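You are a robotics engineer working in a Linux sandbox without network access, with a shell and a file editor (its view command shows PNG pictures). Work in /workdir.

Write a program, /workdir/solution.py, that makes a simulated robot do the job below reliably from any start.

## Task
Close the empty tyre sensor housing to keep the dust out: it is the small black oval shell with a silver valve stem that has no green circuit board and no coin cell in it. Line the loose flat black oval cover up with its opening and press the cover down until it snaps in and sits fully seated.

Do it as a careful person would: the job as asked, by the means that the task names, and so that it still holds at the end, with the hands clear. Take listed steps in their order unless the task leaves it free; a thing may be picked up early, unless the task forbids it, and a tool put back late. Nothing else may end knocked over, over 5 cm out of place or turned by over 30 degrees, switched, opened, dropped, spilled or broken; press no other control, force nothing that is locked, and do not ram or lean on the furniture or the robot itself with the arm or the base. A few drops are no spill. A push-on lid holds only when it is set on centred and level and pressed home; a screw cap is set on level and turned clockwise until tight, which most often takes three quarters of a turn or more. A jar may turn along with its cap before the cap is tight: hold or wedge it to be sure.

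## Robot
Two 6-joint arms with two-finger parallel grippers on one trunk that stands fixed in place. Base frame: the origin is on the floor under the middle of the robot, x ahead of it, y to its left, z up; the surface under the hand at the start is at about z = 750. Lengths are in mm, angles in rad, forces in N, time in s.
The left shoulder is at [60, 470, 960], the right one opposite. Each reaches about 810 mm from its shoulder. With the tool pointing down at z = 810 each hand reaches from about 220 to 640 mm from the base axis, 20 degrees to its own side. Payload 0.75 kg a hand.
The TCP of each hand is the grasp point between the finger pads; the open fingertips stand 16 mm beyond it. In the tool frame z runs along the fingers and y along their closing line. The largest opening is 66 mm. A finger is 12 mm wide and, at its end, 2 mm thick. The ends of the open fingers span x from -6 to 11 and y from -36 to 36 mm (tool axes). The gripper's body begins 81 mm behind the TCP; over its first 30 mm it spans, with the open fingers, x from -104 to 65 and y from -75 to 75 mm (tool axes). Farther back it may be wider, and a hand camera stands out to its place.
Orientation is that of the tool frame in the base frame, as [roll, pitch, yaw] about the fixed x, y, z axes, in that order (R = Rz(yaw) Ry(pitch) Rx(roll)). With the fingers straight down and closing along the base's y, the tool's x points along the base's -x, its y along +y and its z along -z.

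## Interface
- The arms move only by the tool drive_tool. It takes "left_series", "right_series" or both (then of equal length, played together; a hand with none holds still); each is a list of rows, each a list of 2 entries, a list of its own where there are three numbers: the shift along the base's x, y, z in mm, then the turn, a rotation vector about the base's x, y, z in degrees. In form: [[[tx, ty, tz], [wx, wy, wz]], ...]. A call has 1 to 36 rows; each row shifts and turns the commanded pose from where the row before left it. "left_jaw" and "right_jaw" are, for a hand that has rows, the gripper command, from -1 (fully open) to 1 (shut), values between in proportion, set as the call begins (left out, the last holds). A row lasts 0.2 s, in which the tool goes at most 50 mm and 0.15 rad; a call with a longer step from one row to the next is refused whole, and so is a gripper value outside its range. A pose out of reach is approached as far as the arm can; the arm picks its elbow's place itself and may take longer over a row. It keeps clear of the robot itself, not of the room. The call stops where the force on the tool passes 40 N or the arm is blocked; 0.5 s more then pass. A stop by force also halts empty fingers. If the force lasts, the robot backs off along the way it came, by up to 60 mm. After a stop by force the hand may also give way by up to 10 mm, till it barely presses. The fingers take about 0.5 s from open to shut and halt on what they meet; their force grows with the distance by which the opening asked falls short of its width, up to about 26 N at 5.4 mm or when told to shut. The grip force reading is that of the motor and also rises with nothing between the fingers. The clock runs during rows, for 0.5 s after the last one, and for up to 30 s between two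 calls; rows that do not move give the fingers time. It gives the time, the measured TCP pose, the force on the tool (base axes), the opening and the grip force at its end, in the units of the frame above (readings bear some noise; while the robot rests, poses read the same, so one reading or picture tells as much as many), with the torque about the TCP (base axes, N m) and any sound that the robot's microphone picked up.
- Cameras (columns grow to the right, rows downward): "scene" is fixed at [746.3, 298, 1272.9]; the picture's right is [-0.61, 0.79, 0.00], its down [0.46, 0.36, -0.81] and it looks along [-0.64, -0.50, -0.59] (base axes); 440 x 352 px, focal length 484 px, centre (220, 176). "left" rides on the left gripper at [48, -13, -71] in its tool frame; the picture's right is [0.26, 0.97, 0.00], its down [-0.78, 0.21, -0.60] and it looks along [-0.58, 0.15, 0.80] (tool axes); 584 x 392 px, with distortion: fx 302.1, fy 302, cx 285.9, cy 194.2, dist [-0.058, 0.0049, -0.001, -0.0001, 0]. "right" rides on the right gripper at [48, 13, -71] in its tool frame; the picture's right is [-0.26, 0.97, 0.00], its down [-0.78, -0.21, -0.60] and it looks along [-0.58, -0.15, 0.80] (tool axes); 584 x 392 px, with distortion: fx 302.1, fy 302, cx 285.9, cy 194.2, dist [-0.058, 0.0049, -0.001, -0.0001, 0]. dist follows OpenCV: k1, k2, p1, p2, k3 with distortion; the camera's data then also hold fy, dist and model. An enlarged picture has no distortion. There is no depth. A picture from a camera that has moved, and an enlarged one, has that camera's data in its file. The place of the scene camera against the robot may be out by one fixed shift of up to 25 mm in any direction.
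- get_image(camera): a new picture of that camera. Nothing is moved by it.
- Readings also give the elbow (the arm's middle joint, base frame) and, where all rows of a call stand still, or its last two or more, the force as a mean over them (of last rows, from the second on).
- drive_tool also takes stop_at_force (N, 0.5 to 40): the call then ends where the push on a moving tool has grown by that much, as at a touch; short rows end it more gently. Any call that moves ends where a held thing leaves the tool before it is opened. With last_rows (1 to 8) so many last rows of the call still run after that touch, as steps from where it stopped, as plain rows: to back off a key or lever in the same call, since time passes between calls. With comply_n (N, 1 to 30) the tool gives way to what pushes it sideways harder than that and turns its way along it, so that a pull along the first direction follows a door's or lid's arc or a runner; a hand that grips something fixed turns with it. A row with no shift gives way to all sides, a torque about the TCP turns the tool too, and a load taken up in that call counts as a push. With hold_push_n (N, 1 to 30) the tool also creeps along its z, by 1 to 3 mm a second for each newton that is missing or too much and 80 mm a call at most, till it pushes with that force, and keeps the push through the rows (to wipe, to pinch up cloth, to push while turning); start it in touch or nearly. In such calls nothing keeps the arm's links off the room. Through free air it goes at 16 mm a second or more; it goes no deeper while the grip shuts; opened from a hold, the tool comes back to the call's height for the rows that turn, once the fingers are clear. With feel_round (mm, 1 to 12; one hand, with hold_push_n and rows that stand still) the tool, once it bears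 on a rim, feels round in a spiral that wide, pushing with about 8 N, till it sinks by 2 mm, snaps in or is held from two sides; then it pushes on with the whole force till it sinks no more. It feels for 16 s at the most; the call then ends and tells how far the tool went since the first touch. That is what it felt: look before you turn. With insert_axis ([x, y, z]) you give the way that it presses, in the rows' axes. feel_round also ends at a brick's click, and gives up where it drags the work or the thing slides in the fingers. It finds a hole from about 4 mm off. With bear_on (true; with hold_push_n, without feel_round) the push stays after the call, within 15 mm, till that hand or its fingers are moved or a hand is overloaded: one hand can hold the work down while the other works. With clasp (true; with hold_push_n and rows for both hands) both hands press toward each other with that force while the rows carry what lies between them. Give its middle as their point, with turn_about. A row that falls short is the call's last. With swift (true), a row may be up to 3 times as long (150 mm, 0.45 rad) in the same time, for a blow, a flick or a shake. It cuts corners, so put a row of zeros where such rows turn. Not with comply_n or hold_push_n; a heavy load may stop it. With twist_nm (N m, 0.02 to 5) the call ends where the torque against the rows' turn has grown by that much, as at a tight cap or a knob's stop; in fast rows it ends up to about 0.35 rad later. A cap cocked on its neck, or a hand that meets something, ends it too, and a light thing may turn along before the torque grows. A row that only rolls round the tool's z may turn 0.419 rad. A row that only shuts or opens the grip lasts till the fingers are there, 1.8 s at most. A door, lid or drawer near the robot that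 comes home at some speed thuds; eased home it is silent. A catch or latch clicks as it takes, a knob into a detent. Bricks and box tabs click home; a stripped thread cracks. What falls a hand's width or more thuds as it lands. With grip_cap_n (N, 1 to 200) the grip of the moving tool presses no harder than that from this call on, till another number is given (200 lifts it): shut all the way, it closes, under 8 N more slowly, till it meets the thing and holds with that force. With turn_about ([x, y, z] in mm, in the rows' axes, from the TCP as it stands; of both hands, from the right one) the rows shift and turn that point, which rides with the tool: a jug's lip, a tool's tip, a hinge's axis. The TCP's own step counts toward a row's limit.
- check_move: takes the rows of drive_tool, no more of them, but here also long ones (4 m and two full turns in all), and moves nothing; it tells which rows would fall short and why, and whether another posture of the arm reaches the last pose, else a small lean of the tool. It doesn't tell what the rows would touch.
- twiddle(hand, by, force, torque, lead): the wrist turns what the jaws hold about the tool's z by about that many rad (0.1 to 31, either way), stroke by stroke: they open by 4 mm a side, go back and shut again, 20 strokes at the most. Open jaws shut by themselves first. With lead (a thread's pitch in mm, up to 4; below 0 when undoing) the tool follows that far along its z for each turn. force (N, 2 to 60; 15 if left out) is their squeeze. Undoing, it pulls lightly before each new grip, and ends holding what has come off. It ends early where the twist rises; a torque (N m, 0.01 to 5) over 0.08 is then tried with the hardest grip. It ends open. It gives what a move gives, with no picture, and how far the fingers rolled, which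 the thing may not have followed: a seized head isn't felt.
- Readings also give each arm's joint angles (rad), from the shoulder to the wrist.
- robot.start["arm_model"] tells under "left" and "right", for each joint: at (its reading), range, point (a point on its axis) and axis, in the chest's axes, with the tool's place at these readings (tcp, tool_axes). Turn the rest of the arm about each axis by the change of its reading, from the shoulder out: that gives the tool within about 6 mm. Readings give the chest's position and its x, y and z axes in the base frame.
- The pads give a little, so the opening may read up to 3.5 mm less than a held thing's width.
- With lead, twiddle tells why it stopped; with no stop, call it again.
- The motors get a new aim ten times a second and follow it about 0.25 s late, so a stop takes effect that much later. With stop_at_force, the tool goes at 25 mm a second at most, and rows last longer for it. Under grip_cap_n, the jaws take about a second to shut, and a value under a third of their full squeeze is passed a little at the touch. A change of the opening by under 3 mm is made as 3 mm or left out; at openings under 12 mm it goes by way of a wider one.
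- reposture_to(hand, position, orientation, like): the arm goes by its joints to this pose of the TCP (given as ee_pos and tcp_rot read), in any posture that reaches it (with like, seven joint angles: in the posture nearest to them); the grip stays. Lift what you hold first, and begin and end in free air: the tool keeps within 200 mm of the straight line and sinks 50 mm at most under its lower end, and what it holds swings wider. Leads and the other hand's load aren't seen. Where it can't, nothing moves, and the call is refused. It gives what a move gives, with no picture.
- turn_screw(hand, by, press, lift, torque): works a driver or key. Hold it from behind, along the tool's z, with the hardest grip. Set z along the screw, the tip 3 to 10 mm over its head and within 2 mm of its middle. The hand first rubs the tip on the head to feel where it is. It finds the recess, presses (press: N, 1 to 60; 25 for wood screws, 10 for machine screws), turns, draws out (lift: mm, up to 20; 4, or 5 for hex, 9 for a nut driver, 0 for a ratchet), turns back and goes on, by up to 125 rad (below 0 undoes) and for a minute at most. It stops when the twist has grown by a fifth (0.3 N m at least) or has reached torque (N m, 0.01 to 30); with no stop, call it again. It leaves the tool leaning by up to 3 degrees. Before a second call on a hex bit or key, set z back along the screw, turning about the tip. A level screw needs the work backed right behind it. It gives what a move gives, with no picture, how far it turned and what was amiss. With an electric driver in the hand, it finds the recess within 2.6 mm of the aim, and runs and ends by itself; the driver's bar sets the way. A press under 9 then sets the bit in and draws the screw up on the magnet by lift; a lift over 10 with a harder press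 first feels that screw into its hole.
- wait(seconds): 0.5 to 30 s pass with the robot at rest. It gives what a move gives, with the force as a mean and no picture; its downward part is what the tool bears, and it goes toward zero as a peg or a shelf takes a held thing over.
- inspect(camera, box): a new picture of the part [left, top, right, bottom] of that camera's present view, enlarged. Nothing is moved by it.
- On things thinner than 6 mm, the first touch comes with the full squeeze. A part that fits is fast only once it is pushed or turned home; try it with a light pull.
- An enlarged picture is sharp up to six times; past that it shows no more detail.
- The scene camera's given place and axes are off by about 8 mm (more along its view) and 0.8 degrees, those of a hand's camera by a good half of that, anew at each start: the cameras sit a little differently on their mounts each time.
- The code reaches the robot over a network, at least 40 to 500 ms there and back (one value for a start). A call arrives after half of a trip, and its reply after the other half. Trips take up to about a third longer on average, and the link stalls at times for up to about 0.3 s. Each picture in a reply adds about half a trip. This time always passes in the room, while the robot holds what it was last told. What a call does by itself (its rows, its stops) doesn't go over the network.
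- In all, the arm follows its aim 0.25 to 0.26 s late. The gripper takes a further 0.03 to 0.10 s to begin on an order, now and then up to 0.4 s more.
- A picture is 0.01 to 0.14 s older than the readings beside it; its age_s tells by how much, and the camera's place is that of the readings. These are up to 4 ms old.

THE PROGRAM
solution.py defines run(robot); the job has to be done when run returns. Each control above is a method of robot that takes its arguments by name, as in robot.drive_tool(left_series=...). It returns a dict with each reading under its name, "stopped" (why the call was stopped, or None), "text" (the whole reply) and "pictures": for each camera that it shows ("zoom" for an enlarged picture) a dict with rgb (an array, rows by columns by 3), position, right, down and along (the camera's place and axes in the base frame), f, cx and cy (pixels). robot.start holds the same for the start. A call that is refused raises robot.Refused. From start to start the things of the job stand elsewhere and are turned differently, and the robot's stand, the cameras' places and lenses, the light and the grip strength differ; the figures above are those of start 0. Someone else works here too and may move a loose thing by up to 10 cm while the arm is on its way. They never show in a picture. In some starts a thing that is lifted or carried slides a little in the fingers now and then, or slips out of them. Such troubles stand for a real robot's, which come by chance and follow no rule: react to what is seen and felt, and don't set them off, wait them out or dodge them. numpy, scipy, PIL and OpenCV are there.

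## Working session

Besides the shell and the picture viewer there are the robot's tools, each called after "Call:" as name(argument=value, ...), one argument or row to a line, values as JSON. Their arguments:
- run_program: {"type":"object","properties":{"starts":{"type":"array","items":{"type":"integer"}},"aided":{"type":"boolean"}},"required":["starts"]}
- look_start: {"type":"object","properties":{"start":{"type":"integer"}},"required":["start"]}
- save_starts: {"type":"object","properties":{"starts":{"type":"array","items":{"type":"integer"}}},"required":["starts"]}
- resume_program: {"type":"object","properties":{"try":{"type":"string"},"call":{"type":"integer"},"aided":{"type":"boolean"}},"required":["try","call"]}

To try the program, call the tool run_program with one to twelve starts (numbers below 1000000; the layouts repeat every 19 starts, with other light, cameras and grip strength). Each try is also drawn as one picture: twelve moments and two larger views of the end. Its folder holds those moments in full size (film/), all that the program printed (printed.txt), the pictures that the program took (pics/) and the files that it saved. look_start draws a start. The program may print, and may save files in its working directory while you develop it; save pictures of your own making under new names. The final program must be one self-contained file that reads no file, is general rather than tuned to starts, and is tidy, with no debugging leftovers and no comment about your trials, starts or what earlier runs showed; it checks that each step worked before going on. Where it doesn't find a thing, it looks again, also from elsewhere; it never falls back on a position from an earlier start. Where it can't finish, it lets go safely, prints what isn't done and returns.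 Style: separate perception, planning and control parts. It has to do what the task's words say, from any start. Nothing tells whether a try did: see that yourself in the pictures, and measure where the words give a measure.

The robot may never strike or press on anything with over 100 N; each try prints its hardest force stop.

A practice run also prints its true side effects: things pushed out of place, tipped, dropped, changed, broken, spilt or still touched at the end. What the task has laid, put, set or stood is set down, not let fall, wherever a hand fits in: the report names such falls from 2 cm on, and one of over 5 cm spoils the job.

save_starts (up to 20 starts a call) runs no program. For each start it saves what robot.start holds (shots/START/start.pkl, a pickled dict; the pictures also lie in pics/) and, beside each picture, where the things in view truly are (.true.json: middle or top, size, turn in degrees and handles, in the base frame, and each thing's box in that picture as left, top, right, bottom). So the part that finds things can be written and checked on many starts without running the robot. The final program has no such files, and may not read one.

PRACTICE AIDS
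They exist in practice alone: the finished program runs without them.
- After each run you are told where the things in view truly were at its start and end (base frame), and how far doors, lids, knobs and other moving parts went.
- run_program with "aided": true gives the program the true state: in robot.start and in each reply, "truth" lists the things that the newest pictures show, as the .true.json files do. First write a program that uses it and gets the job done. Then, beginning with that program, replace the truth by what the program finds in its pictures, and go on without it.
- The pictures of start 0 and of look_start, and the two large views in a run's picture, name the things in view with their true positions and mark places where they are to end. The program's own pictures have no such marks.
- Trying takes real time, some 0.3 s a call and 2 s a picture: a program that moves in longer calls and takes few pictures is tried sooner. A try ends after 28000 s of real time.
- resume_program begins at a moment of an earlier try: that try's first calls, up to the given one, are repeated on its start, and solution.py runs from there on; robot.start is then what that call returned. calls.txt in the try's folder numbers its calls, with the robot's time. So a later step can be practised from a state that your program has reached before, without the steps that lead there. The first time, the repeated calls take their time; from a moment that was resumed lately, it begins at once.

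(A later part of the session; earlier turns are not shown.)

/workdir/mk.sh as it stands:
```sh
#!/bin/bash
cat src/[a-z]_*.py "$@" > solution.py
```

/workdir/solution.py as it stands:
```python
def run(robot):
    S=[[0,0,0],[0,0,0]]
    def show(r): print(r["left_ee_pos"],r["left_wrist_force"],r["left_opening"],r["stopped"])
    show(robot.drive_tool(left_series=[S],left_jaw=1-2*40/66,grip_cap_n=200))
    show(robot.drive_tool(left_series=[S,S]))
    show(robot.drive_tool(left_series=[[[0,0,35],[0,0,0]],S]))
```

Call:
resume_program(
  try="075_start602",
  call=304,
  aided=true,
)

```text
start 602: the program ran to its end; ended at 332 s after 3 calls; force stops 0; side effects: none; picture: runs/082_start602/film.png
truly, at the start (base frame, mm): empty sensor housing middle [458.0, 34.0, 763.0], turned 42.0 degrees; sensor cover middle [400.0, 150.0, 751.0], turned -90.0 degrees; spares box lid middle [620.0, 226.0, 898.0], turned to -0.0 degrees (shut 0.0, open 150.0); spares box middle [622.0, 234.0, 825.0], turned -21.0 degrees; valve nut middle [452.0, 46.0, 764.0], turned to 0.0 degrees (shut 0.0, open 720.0); nail brush middle [490.0, 480.0, 767.0], turned -115.0 degrees; zip bag flap middle [626.0, -6.0, 752.0], turned to -0.0 degrees (shut 0.0, open 120.0); old coin cell middle [696.0, 37.0, 755.0], turned -83.0 degrees; old coin cell middle [600.0, -106.0, 753.0], turned -77.0 degrees; zip bag middle [637.0, -20.0, 753.0], turned -90.0 degrees; sensor board middle [606.0, -131.0, 753.0], turned -77.0 degrees; new coin cell middle [649.0, -35.0, 753.0], turned 28.0 degrees; open tyre sensor middle [716.0, 26.0, 763.0], turned -83.0 degrees; sponge middle [565.0, 620.0, 766.0]; sensor board middle [699.0, 12.0, 755.0], turned -83.0 degrees
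truly, at the end (base frame, mm): empty sensor housing middle [353.0, 28.0, 763.0], turned 37.0 degrees; sensor cover middle [365.0, 13.0, 761.0], turned 36.0 degrees; valve nut middle [348.0, 41.0, 764.0], turned to 0.0 degrees (shut 0.0, open 720.0); zip bag flap middle [626.0, -6.0, 752.0], turned to -0.0 degrees (shut 0.0, open 120.0); zip bag middle [637.0, -20.0, 753.0], turned -90.0 degrees; spares box middle [622.0, 234.0, 825.0], turned -21.0 degrees; bare sensor board middle [522.0, -497.0, 753.0], turned -95.0 degrees; spares box lid middle [620.0, 226.0, 898.0], turned to -0.0 degrees (shut 0.0, open 150.0); tester button middle [550.0, -543.0, 774.0], slid to -0.0 (shut 0.0, open 2.0); new coin cell middle [511.0, -602.0, 753.0], turned -50.0 degrees; cell tester middle [600.0, -535.0, 764.0], turned -90.0 degrees; reader switch middle [559.0, -630.0, 777.0], slid to 0.0 (shut 0.0, open 12.0)
truly, parts that move: spares box lid turns from 0 (shut) to 150 (open) degrees: -0 at the start, -0 to -0 on the way, -0 at the end; valve nut turns from 0 (shut) to 720 (open) degrees: 0 at the start, 0 to 0 on the way, 0 at the end; zip bag flap turns from 0 (shut) to 120 (open) degrees: -0 at the start, -0 to -0 on the way, -0 at the end; tester button slides from 0 (shut) to 2 (open) mm: -0 at the start, -0 to -0 on the way, -0 at the end; reader switch slides from 0 (shut) to 12 (open) mm: 0 at the start, 0 to 0 on the way, 0 at the end
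[351.1, -0.1, 763.5] [-2.0, 0.3, 13.5] 38.5 None
[351.1, -0.0, 763.5] [-2.2, 1.2, 12.4] 38.5 None
[347.5, 7.0, 768.0] [7.1, -13.3, -8.4] 40.3 None
```

```bash
cd /workdir && ./mk.sh && awk 'length>120' solution.py; diff solution.py old/final_075.py; cp solution.py old/final_083.py
```

```text
1380c1380
<             hand.grip(40)
---
>             hand.grip(50)
1400,1401d1399
<         if hand.held is None and abs(hand.opening - COVER.outline[1]) < 4:
<             hand.loosen()
```

Call:
run_program(
  starts=[700,701,702,703,704,705,706,707,708,709,710,711],
)

```text
start 700: the program ran to its end; ended at 139 s after 116 calls; force stops 0; side effects: none; picture: runs/083_start700/film.png
truly, at the start (base frame, mm): empty sensor housing middle [370.0, -152.0, 763.0], turned -121.0 degrees; valve nut middle [380.0, -162.0, 764.0], turned to 0.0 degrees (shut 0.0, open 720.0); sensor cover middle [400.0, 50.0, 751.0], turned -90.0 degrees; old coin cell middle [600.0, -206.0, 753.0], turned -77.0 degrees; spares box lid middle [620.0, 126.0, 898.0], turned to -0.0 degrees (shut 0.0, open 150.0); sensor board middle [606.0, -231.0, 753.0], turned -77.0 degrees; zip bag flap middle [626.0, -106.0, 752.0], turned to -0.0 degrees (shut 0.0, open 120.0); zip bag middle [637.0, -120.0, 753.0], turned -90.0 degrees; new coin cell middle [649.0, -135.0, 753.0], turned 28.0 degrees; spares box middle [622.0, 134.0, 825.0], turned -21.0 degrees; zip bag flap middle [666.0, -207.0, 752.0], turned to -0.0 degrees (shut 0.0, open 120.0); new coin cell middle [684.0, -187.0, 755.0], turned -66.0 degrees; zip bag middle [675.0, -221.0, 753.0], turned -90.0 degrees; zip bag middle [699.0, -173.0, 755.0], turned -90.0 degrees; new coin cell middle [688.0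, -234.0, 753.0], turned -132.0 degrees; nail brush middle [490.0, 380.0, 767.0], turned -115.0 degrees
truly, at the end (base frame, mm): empty sensor housing middle [371.0, -151.0, 763.0], turned -122.0 degrees; lamp switch middle [283.0, 536.0, 786.0], slid to 12.0 (shut 0.0, open 12.0); nail brush middle [490.0, 380.0, 767.0], turned -115.0 degrees; valve nut middle [380.0, -161.0, 764.0], turned to 0.0 degrees (shut 0.0, open 720.0); sensor cover middle [355.0, -141.0, 761.0], turned -121.0 degrees; sponge middle [565.0, 520.0, 766.0]; marker pen middle [490.0, 630.0, 759.0], turned -15.0 degrees; bare sensor board middle [522.0, -597.0, 753.0], turned -95.0 degrees; sensor board middle [606.0, -231.0, 753.0], turned -77.0 degrees; old coin cell middle [600.0, -206.0, 753.0], turned -77.0 degrees
truly, parts that move: valve nut turns from 0 (shut) to 720 (open) degrees: 0 at the start, 0 to 0 on the way, 0 at the end; spares box lid turns from 0 (shut) to 150 (open) degrees: -0 at the start, -0 to -0 on the way, -0 at the end; zip bag flap turns from 0 (shut) to 120 (open) degrees: -0 at the start, -0 to -0 on the way, -0 at the end; zip bag flap turns from 0 (shut) to 120 (open) degrees: -0 at the start, -0 to -0 on the way, -0 at the end; lamp switch slides from 0 (shut) to 12 (open) mm: 12 at the start, 12 to 12 on the way, 12 at the end; zip bag flap turns from 0 (shut) to 120 (open) degrees: -0 at the start, -0 to -0 on the way, -0 at the end; tester button slides from 0 (shut) to 2 (open) mm: -0 at the start, -0 to -0 on the way, -0 at the end; valve nut turns from 0 (shut) to 720 (open) degrees: 0 at the start, 0 to 0 on the way, 0 at the end

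start 701: the program ran to its end; ended at 200 s after 169 calls; force stops 0; side effects: none; picture: runs/083_start701/film.png
truly, at the start (base frame, mm): empty sensor housing middle [452.0, -104.0, 763.0], turned 148.0 degrees; sensor cover middle [450.0, 100.0, 751.0], turned -90.0 degrees; spares box lid middle [670.0, 176.0, 898.0], turned to -0.0 degrees (shut 0.0, open 150.0); valve nut middle [442.0, -114.0, 764.0], turned to 0.0 degrees (shut 0.0, open 720.0); spares box middle [672.0, 184.0, 825.0], turned -21.0 degrees; zip bag flap middle [676.0, -56.0, 752.0], turned to -0.0 degrees (shut 0.0, open 120.0); zip bag middle [687.0, -70.0, 753.0], turned -90.0 degrees; old coin cell middle [650.0, -156.0, 753.0], turned -77.0 degrees; new coin cell middle [699.0, -85.0, 753.0], turned 28.0 degrees; old coin cell middle [746.0, -13.0, 755.0], turned -83.0 degrees; sensor board middle [656.0, -181.0, 753.0], turned -77.0 degrees; sensor board middle [749.0, -38.0, 755.0], turned -83.0 degrees; open tyre sensor middle [766.0, -24.0, 763.0], turned -83.0 degrees
truly, at the end (base frame, mm): empty sensor housing middle [452.0, -104.0, 763.0], turned 149.0 degrees; lamp switch middle [333.0, 586.0, 786.0], slid to 12.0 (shut 0.0, open 12.0); valve nut middle [442.0, -114.0, 764.0], turned to 0.0 degrees (shut 0.0, open 720.0); sensor cover middle [462.0, -88.0, 761.0], turned 148.0 degrees; bare sensor board middle [572.0, -547.0, 753.0], turned -95.0 degrees
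truly, parts that move: spares box lid turns from 0 (shut) to 150 (open) degrees: -0 at the start, -0 to -0 on the way, -0 at the end; valve nut turns from 0 (shut) to 720 (open) degrees: 0 at the start, 0 to 0 on the way, 0 at the end; zip bag flap turns from 0 (shut) to 120 (open) degrees: -0 at the start, -0 to -0 on the way, -0 at the end; lamp switch slides from 0 (shut) to 12 (open) mm: 12 at the start, 12 to 12 on the way, 12 at the end; zip bag flap turns from 0 (shut) to 120 (open) degrees: -0 at the start, -0 to -0 on the way, -0 at the end; zip bag flap turns from 0 (shut) to 120 (open) degrees: -0 at the start, -0 to -0 on the way, -0 at the end; valve nut turns from 0 (shut) to 720 (open) degrees: 0 at the start, 0 to 0 on the way, 0 at the end; valve nut turns from 0 (shut) to 720 (open) degrees: 0 at the start, 0 to 0 on the way, 0 at the end
Setback: the cover sits badly in the fingers.

start 702: the program ran to its end; ended at 223 s after 154 calls; force stops 0; side effects: none; picture: runs/083_start702/film.png
truly, at the start (base frame, mm): empty sensor housing middle [397.0, -160.0, 763.0], turned -141.0 degrees; valve nut middle [403.0, -172.0, 764.0], turned to 0.0 degrees (shut 0.0, open 720.0); sensor cover middle [400.0, 100.0, 751.0], turned -90.0 degrees; spares box lid middle [620.0, 176.0, 898.0], turned to -0.0 degrees (shut 0.0, open 150.0); spares box middle [622.0, 184.0, 825.0], turned -21.0 degrees; old coin cell middle [600.0, -156.0, 753.0], turned -77.0 degrees; sensor board middle [606.0, -181.0, 753.0], turned -77.0 degrees; thread spool middle [664.0, 168.0, 774.0], turned -90.0 degrees; zip bag flap middle [626.0, -56.0, 752.0], turned to -0.0 degrees (shut 0.0, open 120.0); zip bag middle [637.0, -70.0, 753.0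], turned -90.0 degrees; new coin cell middle [649.0, -85.0, 753.0], turned 28.0 degrees
truly, at the end (base frame, mm): empty sensor housing middle [398.0, -159.0, 763.0], turned -141.0 degrees; nail brush middle [490.0, 430.0, 767.0], turned -115.0 degrees; valve nut middle [403.0, -171.0, 764.0], turned to 0.0 degrees (shut 0.0, open 720.0); sensor cover middle [386.0, -144.0, 761.0], turned -141.0 degrees; bare sensor board middle [522.0, -547.0, 753.0], turned -95.0 degrees; tester button middle [550.0, -593.0, 774.0], slid to -0.0 (shut 0.0, open 2.0); sponge middle [565.0, 570.0, 766.0]; spares box lid middle [620.0, 176.0, 898.0], turned to -0.0 degrees (shut 0.0, open 150.0); marker pen middle [490.0, 680.0, 759.0], turned -15.0 degrees; spares box middle [622.0, 184.0, 825.0], turned -21.0 degrees; cell tester middle [600.0, -585.0, 764.0], turned -90.0 degrees
truly, parts that move: valve nut turns from 0 (shut) to 720 (open) degrees: 0 at the start, 0 to 0 on the way, 0 at the end; spares box lid turns from 0 (shut) to 150 (open) degrees: -0 at the start, -0 to -0 on the way, -0 at the end; zip bag flap turns from 0 (shut) to 120 (open) degrees: -0 at the start, -0 to -0 on the way, -0 at the end; lamp switch slides from 0 (shut) to 12 (open) mm: 12 at the start, 12 to 12 on the way, 12 at the end; tester button slides from 0 (shut) to 2 (open) mm: -0 at the start, -0 to -0 on the way, -0 at the end; valve nut turns from 0 (shut) to 720 (open) degrees: 0 at the start, 0 to 0 on the way, 0 at the end; valve nut turns from 0 (shut) to 720 (open) degrees: 0 at the start, 0 to 0 on the way, 0 at the end
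Setback: the left arm stopped in row 5 (left hand): the held thing left the tool; the commanded pose is now the measured one.
Setback: the left arm stopped in row 4 (left hand): the held thing left the tool; the commanded pose is now the measured one.

start 703: the program ran to its end; ended at 190 s after 124 calls; force stops 0; side effects: none; picture: runs/083_start703/film.png
truly, at the start (base frame, mm): empty sensor housing middle [390.0, -135.0, 763.0], turned 67.0 degrees; valve nut middle [380.0, -127.0, 764.0], turned to 0.0 degrees (shut 0.0, open 720.0); sensor cover middle [450.0, 100.0, 751.0], turned -90.0 degrees; spares box lid middle [670.0, 176.0, 898.0], turned to -0.0 degrees (shut 0.0, open 150.0); spares box middle [672.0, 184.0, 825.0], turned -21.0 degrees; old coin cell middle [650.0, -156.0, 753.0], turned -77.0 degrees; sensor board middle [656.0, -181.0, 753.0], turned -77.0 degrees
truly, at the end (base frame, mm): empty sensor housing middle [390.0, -135.0, 763.0], turned 67.0 degrees; valve nut middle [380.0, -127.0, 764.0], turned to 0.0 degrees (shut 0.0, open 720.0); sensor cover middle [408.0, -142.0, 761.0], turned -113.0 degrees; nail brush middle [540.0, 430.0, 767.0], turned -115.0 degrees; bare sensor board middle [572.0, -547.0, 753.0], turned -95.0 degrees; tester button middle [600.0, -593.0, 774.0], slid to -0.0 (shut 0.0, open 2.0)
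truly, parts that move: valve nut turns from 0 (shut) to 720 (open) degrees: 0 at the start, 0 to 0 on the way, 0 at the end; spares box lid turns from 0 (shut) to 150 (open) degrees: -0 at the start, -0 to -0 on the way, -0 at the end; lamp switch slides from 0 (shut) to 12 (open) mm: 12 at the start, 12 to 12 on the way, 12 at the end; tester button slides from 0 (shut) to 2 (open) mm: -0 at the start, -0 to -0 on the way, -0 at the end; zip bag flap turns from 0 (shut) to 120 (open) degrees: -0 at the start, -0 to -0 on the way, -0 at the end; zip bag flap turns from 0 (shut) to 120 (open) degrees: -0 at the start, -0 to -0 on the way, -0 at the end; zip bag flap turns from 0 (shut) to 120 (open) degrees: -0 at the start, -0 to -0 on the way, -0 at the end; valve nut turns from 0 (shut) to 720 (open) degrees: 0 at the start, 0 to 0 on the way, 0 at the end

start 704: the program ran to its end; ended at 145 s after 116 calls; force stops 0; side effects: none; picture: runs/083_start704/film.png
truly, at the start (base frame, mm): empty sensor housing middle [283.0, -98.0, 763.0], turned 52.0 degrees; sensor cover middle [400.0, 150.0, 751.0], turned -90.0 degrees; spares box lid middle [620.0, 226.0, 898.0], turned to -0.0 degrees (shut 0.0, open 150.0); valve nut middle [275.0, -88.0, 764.0], turned to 0.0 degrees (shut 0.0, open 720.0); spares box middle [622.0, 234.0, 825.0], turned -21.0 degrees; thread spool middle [664.0, 218.0, 774.0], turned -90.0 degrees; nail brush middle [490.0, 480.0, 767.0], turned -115.0 degrees; zip bag flap middle [626.0, -6.0, 752.0], turned to -0.0 degrees (shut 0.0, open 120.0); old coin cell middle [600.0, -106.0, 753.0], turned -77.0 degrees; sensor board middle [606.0, -131.0, 753.0], turned -77.0 degrees; zip bag middle [637.0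, -20.0, 753.0], turned -90.0 degrees; old coin cell middle [696.0, 37.0, 755.0], turned -83.0 degrees; new coin cell middle [649.0, -35.0, 753.0], turned 28.0 degrees; open tyre sensor middle [716.0, 26.0, 763.0], turned -83.0 degrees; sensor board middle [699.0, 12.0, 755.0], turned -83.0 degrees
truly, at the end (base frame, mm): empty sensor housing middle [283.0, -98.0, 763.0], turned 52.0 degrees; lamp switch middle [283.0, 636.0, 786.0], slid to 12.0 (shut 0.0, open 12.0); nail brush middle [490.0, 480.0, 767.0], turned -115.0 degrees; sensor cover middle [298.0, -110.0, 761.0], turned -128.0 degrees; valve nut middle [275.0, -87.0, 764.0], turned to 0.0 degrees (shut 0.0, open 720.0); bare sensor board middle [522.0, -497.0, 753.0], turned -95.0 degrees; tester button middle [550.0, -543.0, 774.0], slid to -0.0 (shut 0.0, open 2.0); spares box lid middle [620.0, 226.0, 898.0], turned to -0.0 degrees (shut 0.0, open 150.0); spares box middle [622.0, 234.0, 825.0], turned -21.0 degrees; cell tester middle [600.0, -535.0, 764.0], turned -90.0 degrees; sponge middle [565.0, 620.0, 766.0]
truly, parts that move: spares box lid turns from 0 (shut) to 150 (open) degrees: -0 at the start, -0 to -0 on the way, -0 at the end; valve nut turns from 0 (shut) to 720 (open) degrees: 0 at the start, 0 to 0 on the way, 0 at the end; zip bag flap turns from 0 (shut) to 120 (open) degrees: -0 at the start, -0 to -0 on the way, -0 at the end; lamp switch slides from 0 (shut) to 12 (open) mm: 12 at the start, 12 to 12 on the way, 12 at the end; reader switch slides from 0 (shut) to 12 (open) mm: 0 at the start, 0 to 0 on the way, 0 at the end; tester button slides from 0 (shut) to 2 (open) mm: -0 at the start, -0 to -0 on the way, -0 at the end; valve nut turns from 0 (shut) to 720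 (open) degrees: 0 at the start, 0 to 0 on the way, 0 at the end; valve nut turns from 0 (shut) to 720 (open) degrees: 0 at the start, 0 to 0 on the way, 0 at the end

start 705: the program ran to its end; ended at 152 s after 128 calls; force stops 0; side effects: none; picture: runs/083_start705/film.png
truly, at the start (base frame, mm): empty sensor housing middle [418.0, -16.0, 763.0], turned -87.0 degrees; spares box lid middle [620.0, 176.0, 898.0], turned to -0.0 degrees (shut 0.0, open 150.0); sensor cover middle [400.0, 100.0, 751.0], turned -90.0 degrees; valve nut middle [431.0, -19.0, 764.0], turned to 0.0 degrees (shut 0.0, open 720.0); spares box middle [622.0, 185.0, 825.0], turned -21.0 degrees; nail brush middle [490.0, 430.0, 767.0], turned -115.0 degrees; thread spool middle [664.0, 168.0, 774.0], turned -90.0 degrees; old coin cell middle [600.0, -156.0, 753.0], turned -77.0 degrees; sensor board middle [606.0, -180.0, 753.0], turned -77.0 degrees; zip bag flap middle [626.0, -56.0, 752.0], turned to -0.0 degrees (shut 0.0, open 120.0); zip bag middle [637.0, -70.0, 753.0], turned -90.0 degrees; new coin cell middle [649.0, -84.0, 753.0], turned 28.0 degrees; zip bag flap middle [666.0, -157.0, 752.0], turned to -0.0 degrees (shut 0.0, open 120.0); old coin cell middle [696.0, -13.0, 755.0], turned -83.0 degrees; new coin cell middle [684.0, -137.0, 755.0], turned -65.0 degrees
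truly, at the end (base frame, mm): empty sensor housing middle [420.0, -14.0, 763.0], turned -87.0 degrees; nail brush middle [490.0, 430.0, 767.0], turned -115.0 degrees; bare sensor board middle [522.0, -547.0, 753.0], turned -95.0 degrees; sponge middle [565.0, 570.0, 766.0]; tester button middle [550.0, -593.0, 774.0], slid to -0.0 (shut 0.0, open 2.0); spares box lid middle [620.0, 176.0, 898.0], turned to -0.0 degrees (shut 0.0, open 150.0); marker pen middle [490.0, 680.0, 759.0], turned -15.0 degrees; sensor cover middle [400.0, -15.0, 761.0], turned -87.0 degrees; spares box middle [622.0, 185.0, 825.0], turned -21.0 degrees
truly, parts that move: spares box lid turns from 0 (shut) to 150 (open) degrees: -0 at the start, -0 to -0 on the way, -0 at the end; valve nut turns from 0 (shut) to 720 (open) degrees: 0 at the start, 0 to 0 on the way, 0 at the end; zip bag flap turns from 0 (shut) to 120 (open) degrees: -0 at the start, -0 to -0 on the way, -0 at the end; zip bag flap turns from 0 (shut) to 120 (open) degrees: -0 at the start, -0 to -0 on the way, -0 at the end; lamp switch slides from 0 (shut) to 12 (open) mm: 12 at the start, 12 to 12 on the way, 12 at the end; tester button slides from 0 (shut) to 2 (open) mm: -0 at the start, -0 to -0 on the way, -0 at the end; zip bag flap turns from 0 (shut) to 120 (open) degrees: -0 at the start, -0 to -0 on the way, -0 at the end; valve nut turns from 0 (shut) to 720 (open) degrees: 0 at the start, 0 to 0 on the way, 0 at the end

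start 706: the program ran to its end; ended at 143 s after 130 calls; force stops 0; side effects: none; picture: runs/083_start706/film.png
truly, at the start (base frame, mm): empty sensor housing middle [376.0, -116.0, 763.0], turned 152.0 degrees; valve nut middle [367.0, -126.0, 764.0], turned to 0.0 degrees (shut 0.0, open 720.0); sensor cover middle [400.0, 100.0, 751.0], turned -90.0 degrees; spares box lid middle [620.0, 176.0, 898.0], turned to -0.0 degrees (shut 0.0, open 150.0); old coin cell middle [600.0, -156.0, 753.0], turned -77.0 degrees; sensor board middle [606.0, -181.0, 753.0], turned -77.0 degrees; spares box middle [622.0, 184.0, 825.0], turned -21.0 degrees; zip bag flap middle [626.0, -56.0, 752.0], turned to -0.0 degrees (shut 0.0, open 120.0); zip bag middle [637.0, -70.0, 753.0], turned -90.0 degrees; new coin cell middle [649.0, -85.0, 753.0], turned 28.0 degrees; zip bag flap middle [666.0, -157.0, 752.0], turned to -0.0 degrees (shut 0.0, open 120.0); zip bag middle [675.0, -171.0, 753.0], turned -90.0 degrees; new coin cell middle [684.0, -137.0, 755.0], turned -66.0 degrees; new coin cell middle [688.0, -184.0, 753.0], turned -132.0 degrees; zip bag middle [699.0, -123.0, 755.0], turned -90.0 degrees; zip bag flap middle [710.0, -111.0, 755.0], turned to -0.0 degrees (shut 0.0, open 120.0)
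truly, at the end (base frame, mm): empty sensor housing middle [377.0, -115.0, 763.0], turned 153.0 degrees; nail brush middle [490.0, 430.0, 767.0], turned -115.0 degrees; valve nut middle [368.0, -125.0, 764.0], turned to 0.0 degrees (shut 0.0, open 720.0); bare sensor board middle [522.0, -547.0, 753.0], turned -95.0 degrees; sensor cover middle [386.0, -98.0, 761.0], turned 153.0 degrees; sponge middle [565.0, 570.0, 766.0]; spares box lid middle [620.0, 176.0, 898.0], turned to -0.0 degrees (shut 0.0, open 150.0); cell tester middle [600.0, -585.0, 764.0], turned -90.0 degrees; spares box middle [622.0, 184.0, 825.0], turned -21.0 degrees
truly, parts that move: valve nut turns from 0 (shut) to 720 (open) degrees: 0 at the start, 0 to 0 on the way, 0 at the end; spares box lid turns from 0 (shut) to 150 (open) degrees: -0 at the start, -0 to -0 on the way, -0 at the end; zip bag flap turns from 0 (shut) to 120 (open) degrees: -0 at the start, -0 to -0 on the way, -0 at the end; zip bag flap turns from 0 (shut) to 120 (open) degrees: -0 at the start, -0 to -0 on the way, -0 at the end; zip bag flap turns from 0 (shut) to 120 (open) degrees: -0 at the start, -0 to -0 on the way, -0 at the end; lamp switch slides from 0 (shut) to 12 (open) mm: 12 at the start, 12 to 12 on the way, 12 at the end; tester button slides from 0 (shut) to 2 (open) mm: -0 at the start, -0 to -0 on the way, -0 at the end; zip bag flap turns from 0 (shut) to 120 (open) degrees: -0 at the start, -0 to -0 on the way, -0 at the end

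start 707: the program ran to its end; ended at 123 s after 107 calls; force stops 0; side effects: none; picture: runs/083_start707/film.png
truly, at the start (base frame, mm): empty sensor housing middle [381.0, -95.0, 763.0], turned -102.0 degrees; valve nut middle [393.0, -101.0, 764.0], turned to 0.0 degrees (shut 0.0, open 720.0); sensor cover middle [400.0, 100.0, 751.0], turned -90.0 degrees; spares box lid middle [620.0, 176.0, 898.0], turned to -0.0 degrees (shut 0.0, open 150.0); old coin cell middle [600.0, -156.0, 753.0], turned -77.0 degrees; sensor board middle [606.0, -181.0, 753.0], turned -77.0 degrees; spares box middle [622.0, 184.0, 825.0], turned -21.0 degrees; zip bag flap middle [626.0, -56.0, 752.0], turned to -0.0 degrees (shut 0.0, open 120.0); zip bag middle [637.0, -70.0, 753.0], turned -90.0 degrees; new coin cell middle [649.0, -85.0, 753.0], turned 28.0 degrees; zip bag flap middle [666.0, -157.0, 752.0], turned to -0.0 degrees (shut 0.0, open 120.0); zip bag middle [675.0, -171.0, 753.0], turned -90.0 degrees; new coin cell middle [684.0, -137.0, 755.0], turned -66.0 degrees; new coin cell middle [688.0, -184.0, 753.0], turned -132.0 degrees; zip bag middle [699.0, -123.0, 755.0], turned -90.0 degrees; zip bag flap middle [710.0, -111.0, 755.0], turned to -0.0 degrees (shut 0.0, open 120.0)
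truly, at the end (base frame, mm): empty sensor housing middle [381.0, -94.0, 763.0], turned -102.0 degrees; lamp switch middle [283.0, 586.0, 786.0], slid to 12.0 (shut 0.0, open 12.0); nail brush middle [490.0, 430.0, 767.0], turned -115.0 degrees; sensor cover middle [362.0, -90.0, 761.0], turned -102.0 degrees; valve nut middle [393.0, -100.0, 764.0], turned to 0.0 degrees (shut 0.0, open 720.0); bare sensor board middle [522.0, -547.0, 753.0], turned -95.0 degrees; sponge middle [565.0, 570.0, 766.0]; spares box lid middle [620.0, 176.0, 898.0], turned to -0.0 degrees (shut 0.0, open 150.0); new coin cell middle [511.0, -652.0, 753.0], turned -50.0 degrees; marker pen middle [490.0, 680.0, 759.0], turned -15.0 degrees; spares box middle [622.0, 184.0, 825.0], turned -21.0 degrees
truly, parts that move: valve nut turns from 0 (shut) to 720 (open) degrees: 0 at the start, 0 to 0 on the way, 0 at the end; spares box lid turns from 0 (shut) to 150 (open) degrees: -0 at the start, -0 to -0 on the way, -0 at the end; zip bag flap turns from 0 (shut) to 120 (open) degrees: -0 at the start, -0 to -0 on the way, -0 at the end; zip bag flap turns from 0 (shut) to 120 (open) degrees: -0 at the start, -0 to -0 on the way, -0 at the end; zip bag flap turns from 0 (shut) to 120 (open) degrees: -0 at the start, -0 to -0 on the way, -0 at the end; lamp switch slides from 0 (shut) to 12 (open) mm: 12 at the start, 12 to 12 on the way, 12 at the end; tester button slides from 0 (shut) to 2 (open) mm: -0 at the start, -0 to -0 on the way, -0 at the end; valve nut turns from 0 (shut) to 720 (open) degrees: 0 at the start, 0 to 0 on the way, 0 at the end

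start 708: the program ran to its end; ended at 90 s after 81 calls; force stops 0; side effects: none; picture: runs/083_start708/film.png
truly, at the start (base frame, mm): empty sensor housing middle [326.0, 21.0, 763.0], turned 22.0 degrees; valve nut middle [324.0, 34.0, 764.0], turned to 0.0 degrees (shut 0.0, open 720.0); sensor cover middle [450.0, 100.0, 751.0], turned -90.0 degrees; spares box lid middle [670.0, 176.0, 898.0], turned to -0.0 degrees (shut 0.0, open 150.0); nail brush middle [540.0, 430.0, 767.0], turned -115.0 degrees; spares box middle [672.0, 184.0, 825.0], turned -21.0 degrees; old coin cell middle [650.0, -156.0, 753.0], turned -77.0 degrees; sensor board middle [656.0, -181.0, 753.0], turned -77.0 degrees; zip bag flap middle [676.0, -56.0, 752.0], turned to -0.0 degrees (shut 0.0, open 120.0); lamp switch middle [333.0, 586.0, 786.0], slid to 12.0 (shut 0.0, open 12.0); zip bag middle [687.0, -70.0, 753.0], turned -90.0 degrees; new coin cell middle [699.0, -85.0, 753.0], turned 28.0 degrees
truly, at the end (base frame, mm): empty sensor housing middle [326.0, 20.0, 763.0], turned 22.0 degrees; nail brush middle [540.0, 430.0, 767.0], turned -115.0 degrees; valve nut middle [324.0, 34.0, 764.0], turned to 0.0 degrees (shut 0.0, open 720.0); bare sensor board middle [572.0, -547.0, 753.0], turned -95.0 degrees; sensor cover middle [333.0, 3.0, 761.0], turned 22.0 degrees; tester button middle [600.0, -593.0, 774.0], slid to -0.0 (shut 0.0, open 2.0)
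truly, parts that move: valve nut turns from 0 (shut) to 720 (open) degrees: 0 at the start, 0 to 0 on the way, 0 at the end; spares box lid turns from 0 (shut) to 150 (open) degrees: -0 at the start, -0 to -0 on the way, -0 at the end; zip bag flap turns from 0 (shut) to 120 (open) degrees: -0 at the start, -0 to -0 on the way, -0 at the end; lamp switch slides from 0 (shut) to 12 (open) mm: 12 at the start, 12 to 12 on the way, 12 at the end; tester button slides from 0 (shut) to 2 (open) mm: -0 at the start, -0 to -0 on the way, -0 at the end; valve nut turns from 0 (shut) to 720 (open) degrees: 0 at the start, 0 to 0 on the way, 0 at the end; valve nut turns from 0 (shut) to 720 (open) degrees: 0 at the start, 0 to 0 on the way, 0 at the end; zip bag flap turns from 0 (shut) to 120 (open) degrees: -0 at the start, -0 to -0 on the way, -0 at the end

start 709: the program ran to its end; ended at 123 s after 110 calls; force stops 0; side effects: none; picture: runs/083_start709/film.png
truly, at the start (base frame, mm): empty sensor housing middle [364.0, -33.0, 763.0], turned 94.0 degrees; sensor cover middle [400.0, 150.0, 751.0], turned -90.0 degrees; spares box lid middle [620.0, 226.0, 898.0], turned to -0.0 degrees (shut 0.0, open 150.0); valve nut middle [351.0, -31.0, 764.0], turned to 0.0 degrees (shut 0.0, open 720.0); spares box middle [622.0, 235.0, 825.0], turned -21.0 degrees; nail brush middle [490.0, 480.0, 767.0], turned -115.0 degrees; thread spool middle [664.0, 218.0, 774.0], turned -90.0 degrees; zip bag flap middle [626.0, -6.0, 752.0], turned to -0.0 degrees (shut 0.0, open 120.0); old coin cell middle [600.0, -106.0, 753.0], turned -77.0 degrees; sensor board middle [606.0, -130.0, 753.0], turned -77.0 degrees; zip bag middle [637.0, -20.0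, 753.0], turned -90.0 degrees; old coin cell middle [696.0, 37.0, 755.0], turned -83.0 degrees
truly, at the end (base frame, mm): empty sensor housing middle [352.0, -17.0, 763.0], turned 93.0 degrees; bare sensor board middle [522.0, -497.0, 753.0], turned -95.0 degrees; tester button middle [550.0, -543.0, 774.0], slid to -0.0 (shut 0.0, open 2.0); spares box lid middle [620.0, 226.0, 898.0], turned to -0.0 degrees (shut 0.0, open 150.0); new coin cell middle [511.0, -602.0, 753.0], turned -50.0 degrees; spares box middle [622.0, 235.0, 825.0], turned -21.0 degrees; valve nut middle [339.0, -14.0, 764.0], turned to 0.0 degrees (shut 0.0, open 720.0); sensor cover middle [372.0, -16.0, 761.0], turned -88.0 degrees; sponge middle [565.0, 620.0, 766.0]; cell tester middle [600.0, -535.0, 764.0], turned -90.0 degrees; reader switch middle [559.0, -630.0, 777.0], slid to 0.0 (shut 0.0, open 12.0)
truly, parts that move: spares box lid turns from 0 (shut) to 150 (open) degrees: -0 at the start, -0 to -0 on the way, -0 at the end; valve nut turns from 0 (shut) to 720 (open) degrees: 0 at the start, 0 to 0 on the way, 0 at the end; zip bag flap turns from 0 (shut) to 120 (open) degrees: -0 at the start, -0 to -0 on the way, -0 at the end; lamp switch slides from 0 (shut) to 12 (open) mm: 12 at the start, 12 to 12 on the way, 12 at the end; tester button slides from 0 (shut) to 2 (open) mm: -0 at the start, -0 to -0 on the way, -0 at the end; reader switch slides from 0 (shut) to 12 (open) mm: 0 at the start, 0 to 0 on the way, 0 at the end; valve nut turns from 0 (shut) to 720 (open) degrees: 0 at the start, 0 to 0 on the way, 0 at the end; zip bag flap turns from 0 (shut) to 120 (open) degrees: -0 at the start, -0 to -0 on the way, -0 at the end

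start 710: the program ran to its end; ended at 161 s after 142 calls; force stops 0; side effects: none; picture: runs/083_start710/film.png
truly, at the start (base frame, mm): empty sensor housing middle [482.0, -4.0, 763.0], turned 31.0 degrees; valve nut middle [478.0, 9.0, 764.0], turned to 0.0 degrees (shut 0.0, open 720.0); sensor cover middle [450.0, 100.0, 751.0], turned -90.0 degrees; spares box lid middle [670.0, 176.0, 898.0], turned to -0.0 degrees (shut 0.0, open 150.0); old coin cell middle [650.0, -156.0, 753.0], turned -77.0 degrees; sensor board middle [656.0, -180.0, 753.0], turned -77.0 degrees; zip bag flap middle [676.0, -56.0, 752.0], turned to -0.0 degrees (shut 0.0, open 120.0); spares box middle [672.0, 185.0, 825.0], turned -21.0 degrees; zip bag middle [687.0, -70.0, 753.0], turned -90.0 degrees; new coin cell middle [699.0, -84.0, 753.0], turned 28.0 degrees; zip bag flap middle [716.0, -157.0, 752.0], turned to -0.0 degrees (shut 0.0, open 120.0); new coin cell middle [734.0, -137.0, 755.0], turned -65.0 degrees; zip bag middle [725.0, -171.0, 753.0], turned -90.0 degrees; zip bag middle [749.0, -123.0, 755.0], turned -90.0 degrees; new coin cell middle [738.0, -184.0, 753.0], turned -132.0 degrees; sensor board middle [749.0, -38.0, 755.0], turned -83.0 degrees
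truly, at the end (base frame, mm): empty sensor housing middle [483.0, 6.0, 763.0], turned 31.0 degrees; nail brush middle [540.0, 430.0, 767.0], turned -115.0 degrees; bare sensor board middle [572.0, -547.0, 753.0], turned -95.0 degrees; tester button middle [600.0, -593.0, 774.0], slid to -0.0 (shut 0.0, open 2.0)
truly, parts that move: valve nut turns from 0 (shut) to 720 (open) degrees: 0 at the start, 0 to 0 on the way, -0 at the end; spares box lid turns from 0 (shut) to 150 (open) degrees: -0 at the start, -0 to -0 on the way, -0 at the end; zip bag flap turns from 0 (shut) to 120 (open) degrees: -0 at the start, -0 to -0 on the way, -0 at the end; zip bag flap turns from 0 (shut) to 120 (open) degrees: -0 at the start, -0 to -0 on the way, -0 at the end; zip bag flap turns from 0 (shut) to 120 (open) degrees: -0 at the start, -0 to -0 on the way, -0 at the end; lamp switch slides from 0 (shut) to 12 (open) mm: 12 at the start, 12 to 12 on the way, 12 at the end; tester button slides from 0 (shut) to 2 (open) mm: -0 at the start, -0 to -0 on the way, -0 at the end; valve nut turns from 0 (shut) to 720 (open) degrees: 0 at the start, 0 to 0 on the way, 0 at the end

start 711: the program ran to its end; ended at 126 s after 110 calls; force stops 0; side effects: none; picture: runs/083_start711/film.png
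truly, at the start (base frame, mm): empty sensor housing middle [342.0, -159.0, 763.0], turned 59.0 degrees; sensor cover middle [400.0, 50.0, 751.0], turned -90.0 degrees; spares box lid middle [620.0, 126.0, 898.0], turned to -0.0 degrees (shut 0.0, open 150.0); spares box middle [622.0, 135.0, 825.0], turned -21.0 degrees; valve nut middle [332.0, -150.0, 764.0], turned to 0.0 degrees (shut 0.0, open 720.0); thread spool middle [664.0, 118.0, 774.0], turned -90.0 degrees; nail brush middle [490.0, 380.0, 767.0], turned -115.0 degrees; old coin cell middle [600.0, -206.0, 753.0], turned -77.0 degrees; sensor board middle [606.0, -230.0, 753.0], turned -77.0 degrees; zip bag flap middle [626.0, -106.0, 752.0], turned to -0.0 degrees (shut 0.0, open 120.0); zip bag middle [637.0, -120.0, 753.0], turned -90.0 degrees; old coin cell middle [696.0, -63.0, 755.0], turned -83.0 degrees; new coin cell middle [649.0, -134.0, 753.0], turned 28.0 degrees; open tyre sensor middle [716.0, -73.0, 763.0], turned -83.0 degrees; zip bag flap middle [666.0, -207.0, 752.0], turned to -0.0 degrees (shut 0.0, open 120.0); sensor board middle [699.0, -88.0, 755.0], turned -83.0 degrees
truly, at the end (base frame, mm): empty sensor housing middle [343.0, -158.0, 763.0], turned 59.0 degrees; sensor cover middle [359.0, -168.0, 761.0], turned -121.0 degrees; valve nut middle [334.0, -148.0, 764.0], turned to 0.0 degrees (shut 0.0, open 720.0); sponge middle [565.0, 520.0, 766.0]; marker pen middle [490.0, 630.0, 759.0], turned -15.0 degrees; bare sensor board middle [522.0, -597.0, 753.0], turned -95.0 degrees; sensor board middle [606.0, -230.0, 753.0], turned -77.0 degrees; old coin cell middle [600.0, -206.0, 753.0], turned -77.0 degrees; spares box lid middle [620.0, 126.0, 898.0], turned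 to -0.0 degrees (shut 0.0, open 150.0)
truly, parts that move: spares box lid turns from 0 (shut) to 150 (open) degrees: -0 at the start, -0 to -0 on the way, -0 at the end; valve nut turns from 0 (shut) to 720 (open) degrees: 0 at the start, 0 to 0 on the way, 0 at the end; zip bag flap turns from 0 (shut) to 120 (open) degrees: -0 at the start, -0 to -0 on the way, -0 at the end; zip bag flap turns from 0 (shut) to 120 (open) degrees: -0 at the start, -0 to -0 on the way, -0 at the end; lamp switch slides from 0 (shut) to 12 (open) mm: 12 at the start, 12 to 12 on the way, 12 at the end; tester button slides from 0 (shut) to 2 (open) mm: -0 at the start, -0 to -0 on the way, -0 at the end; zip bag flap turns from 0 (shut) to 120 (open) degrees: -0 at the start, -0 to -0 on the way, -0 at the end; zip bag flap turns from 0 (shut) to 120 (open) degrees: -0 at the start, -0 to -0 on the way, -0 at the end
```

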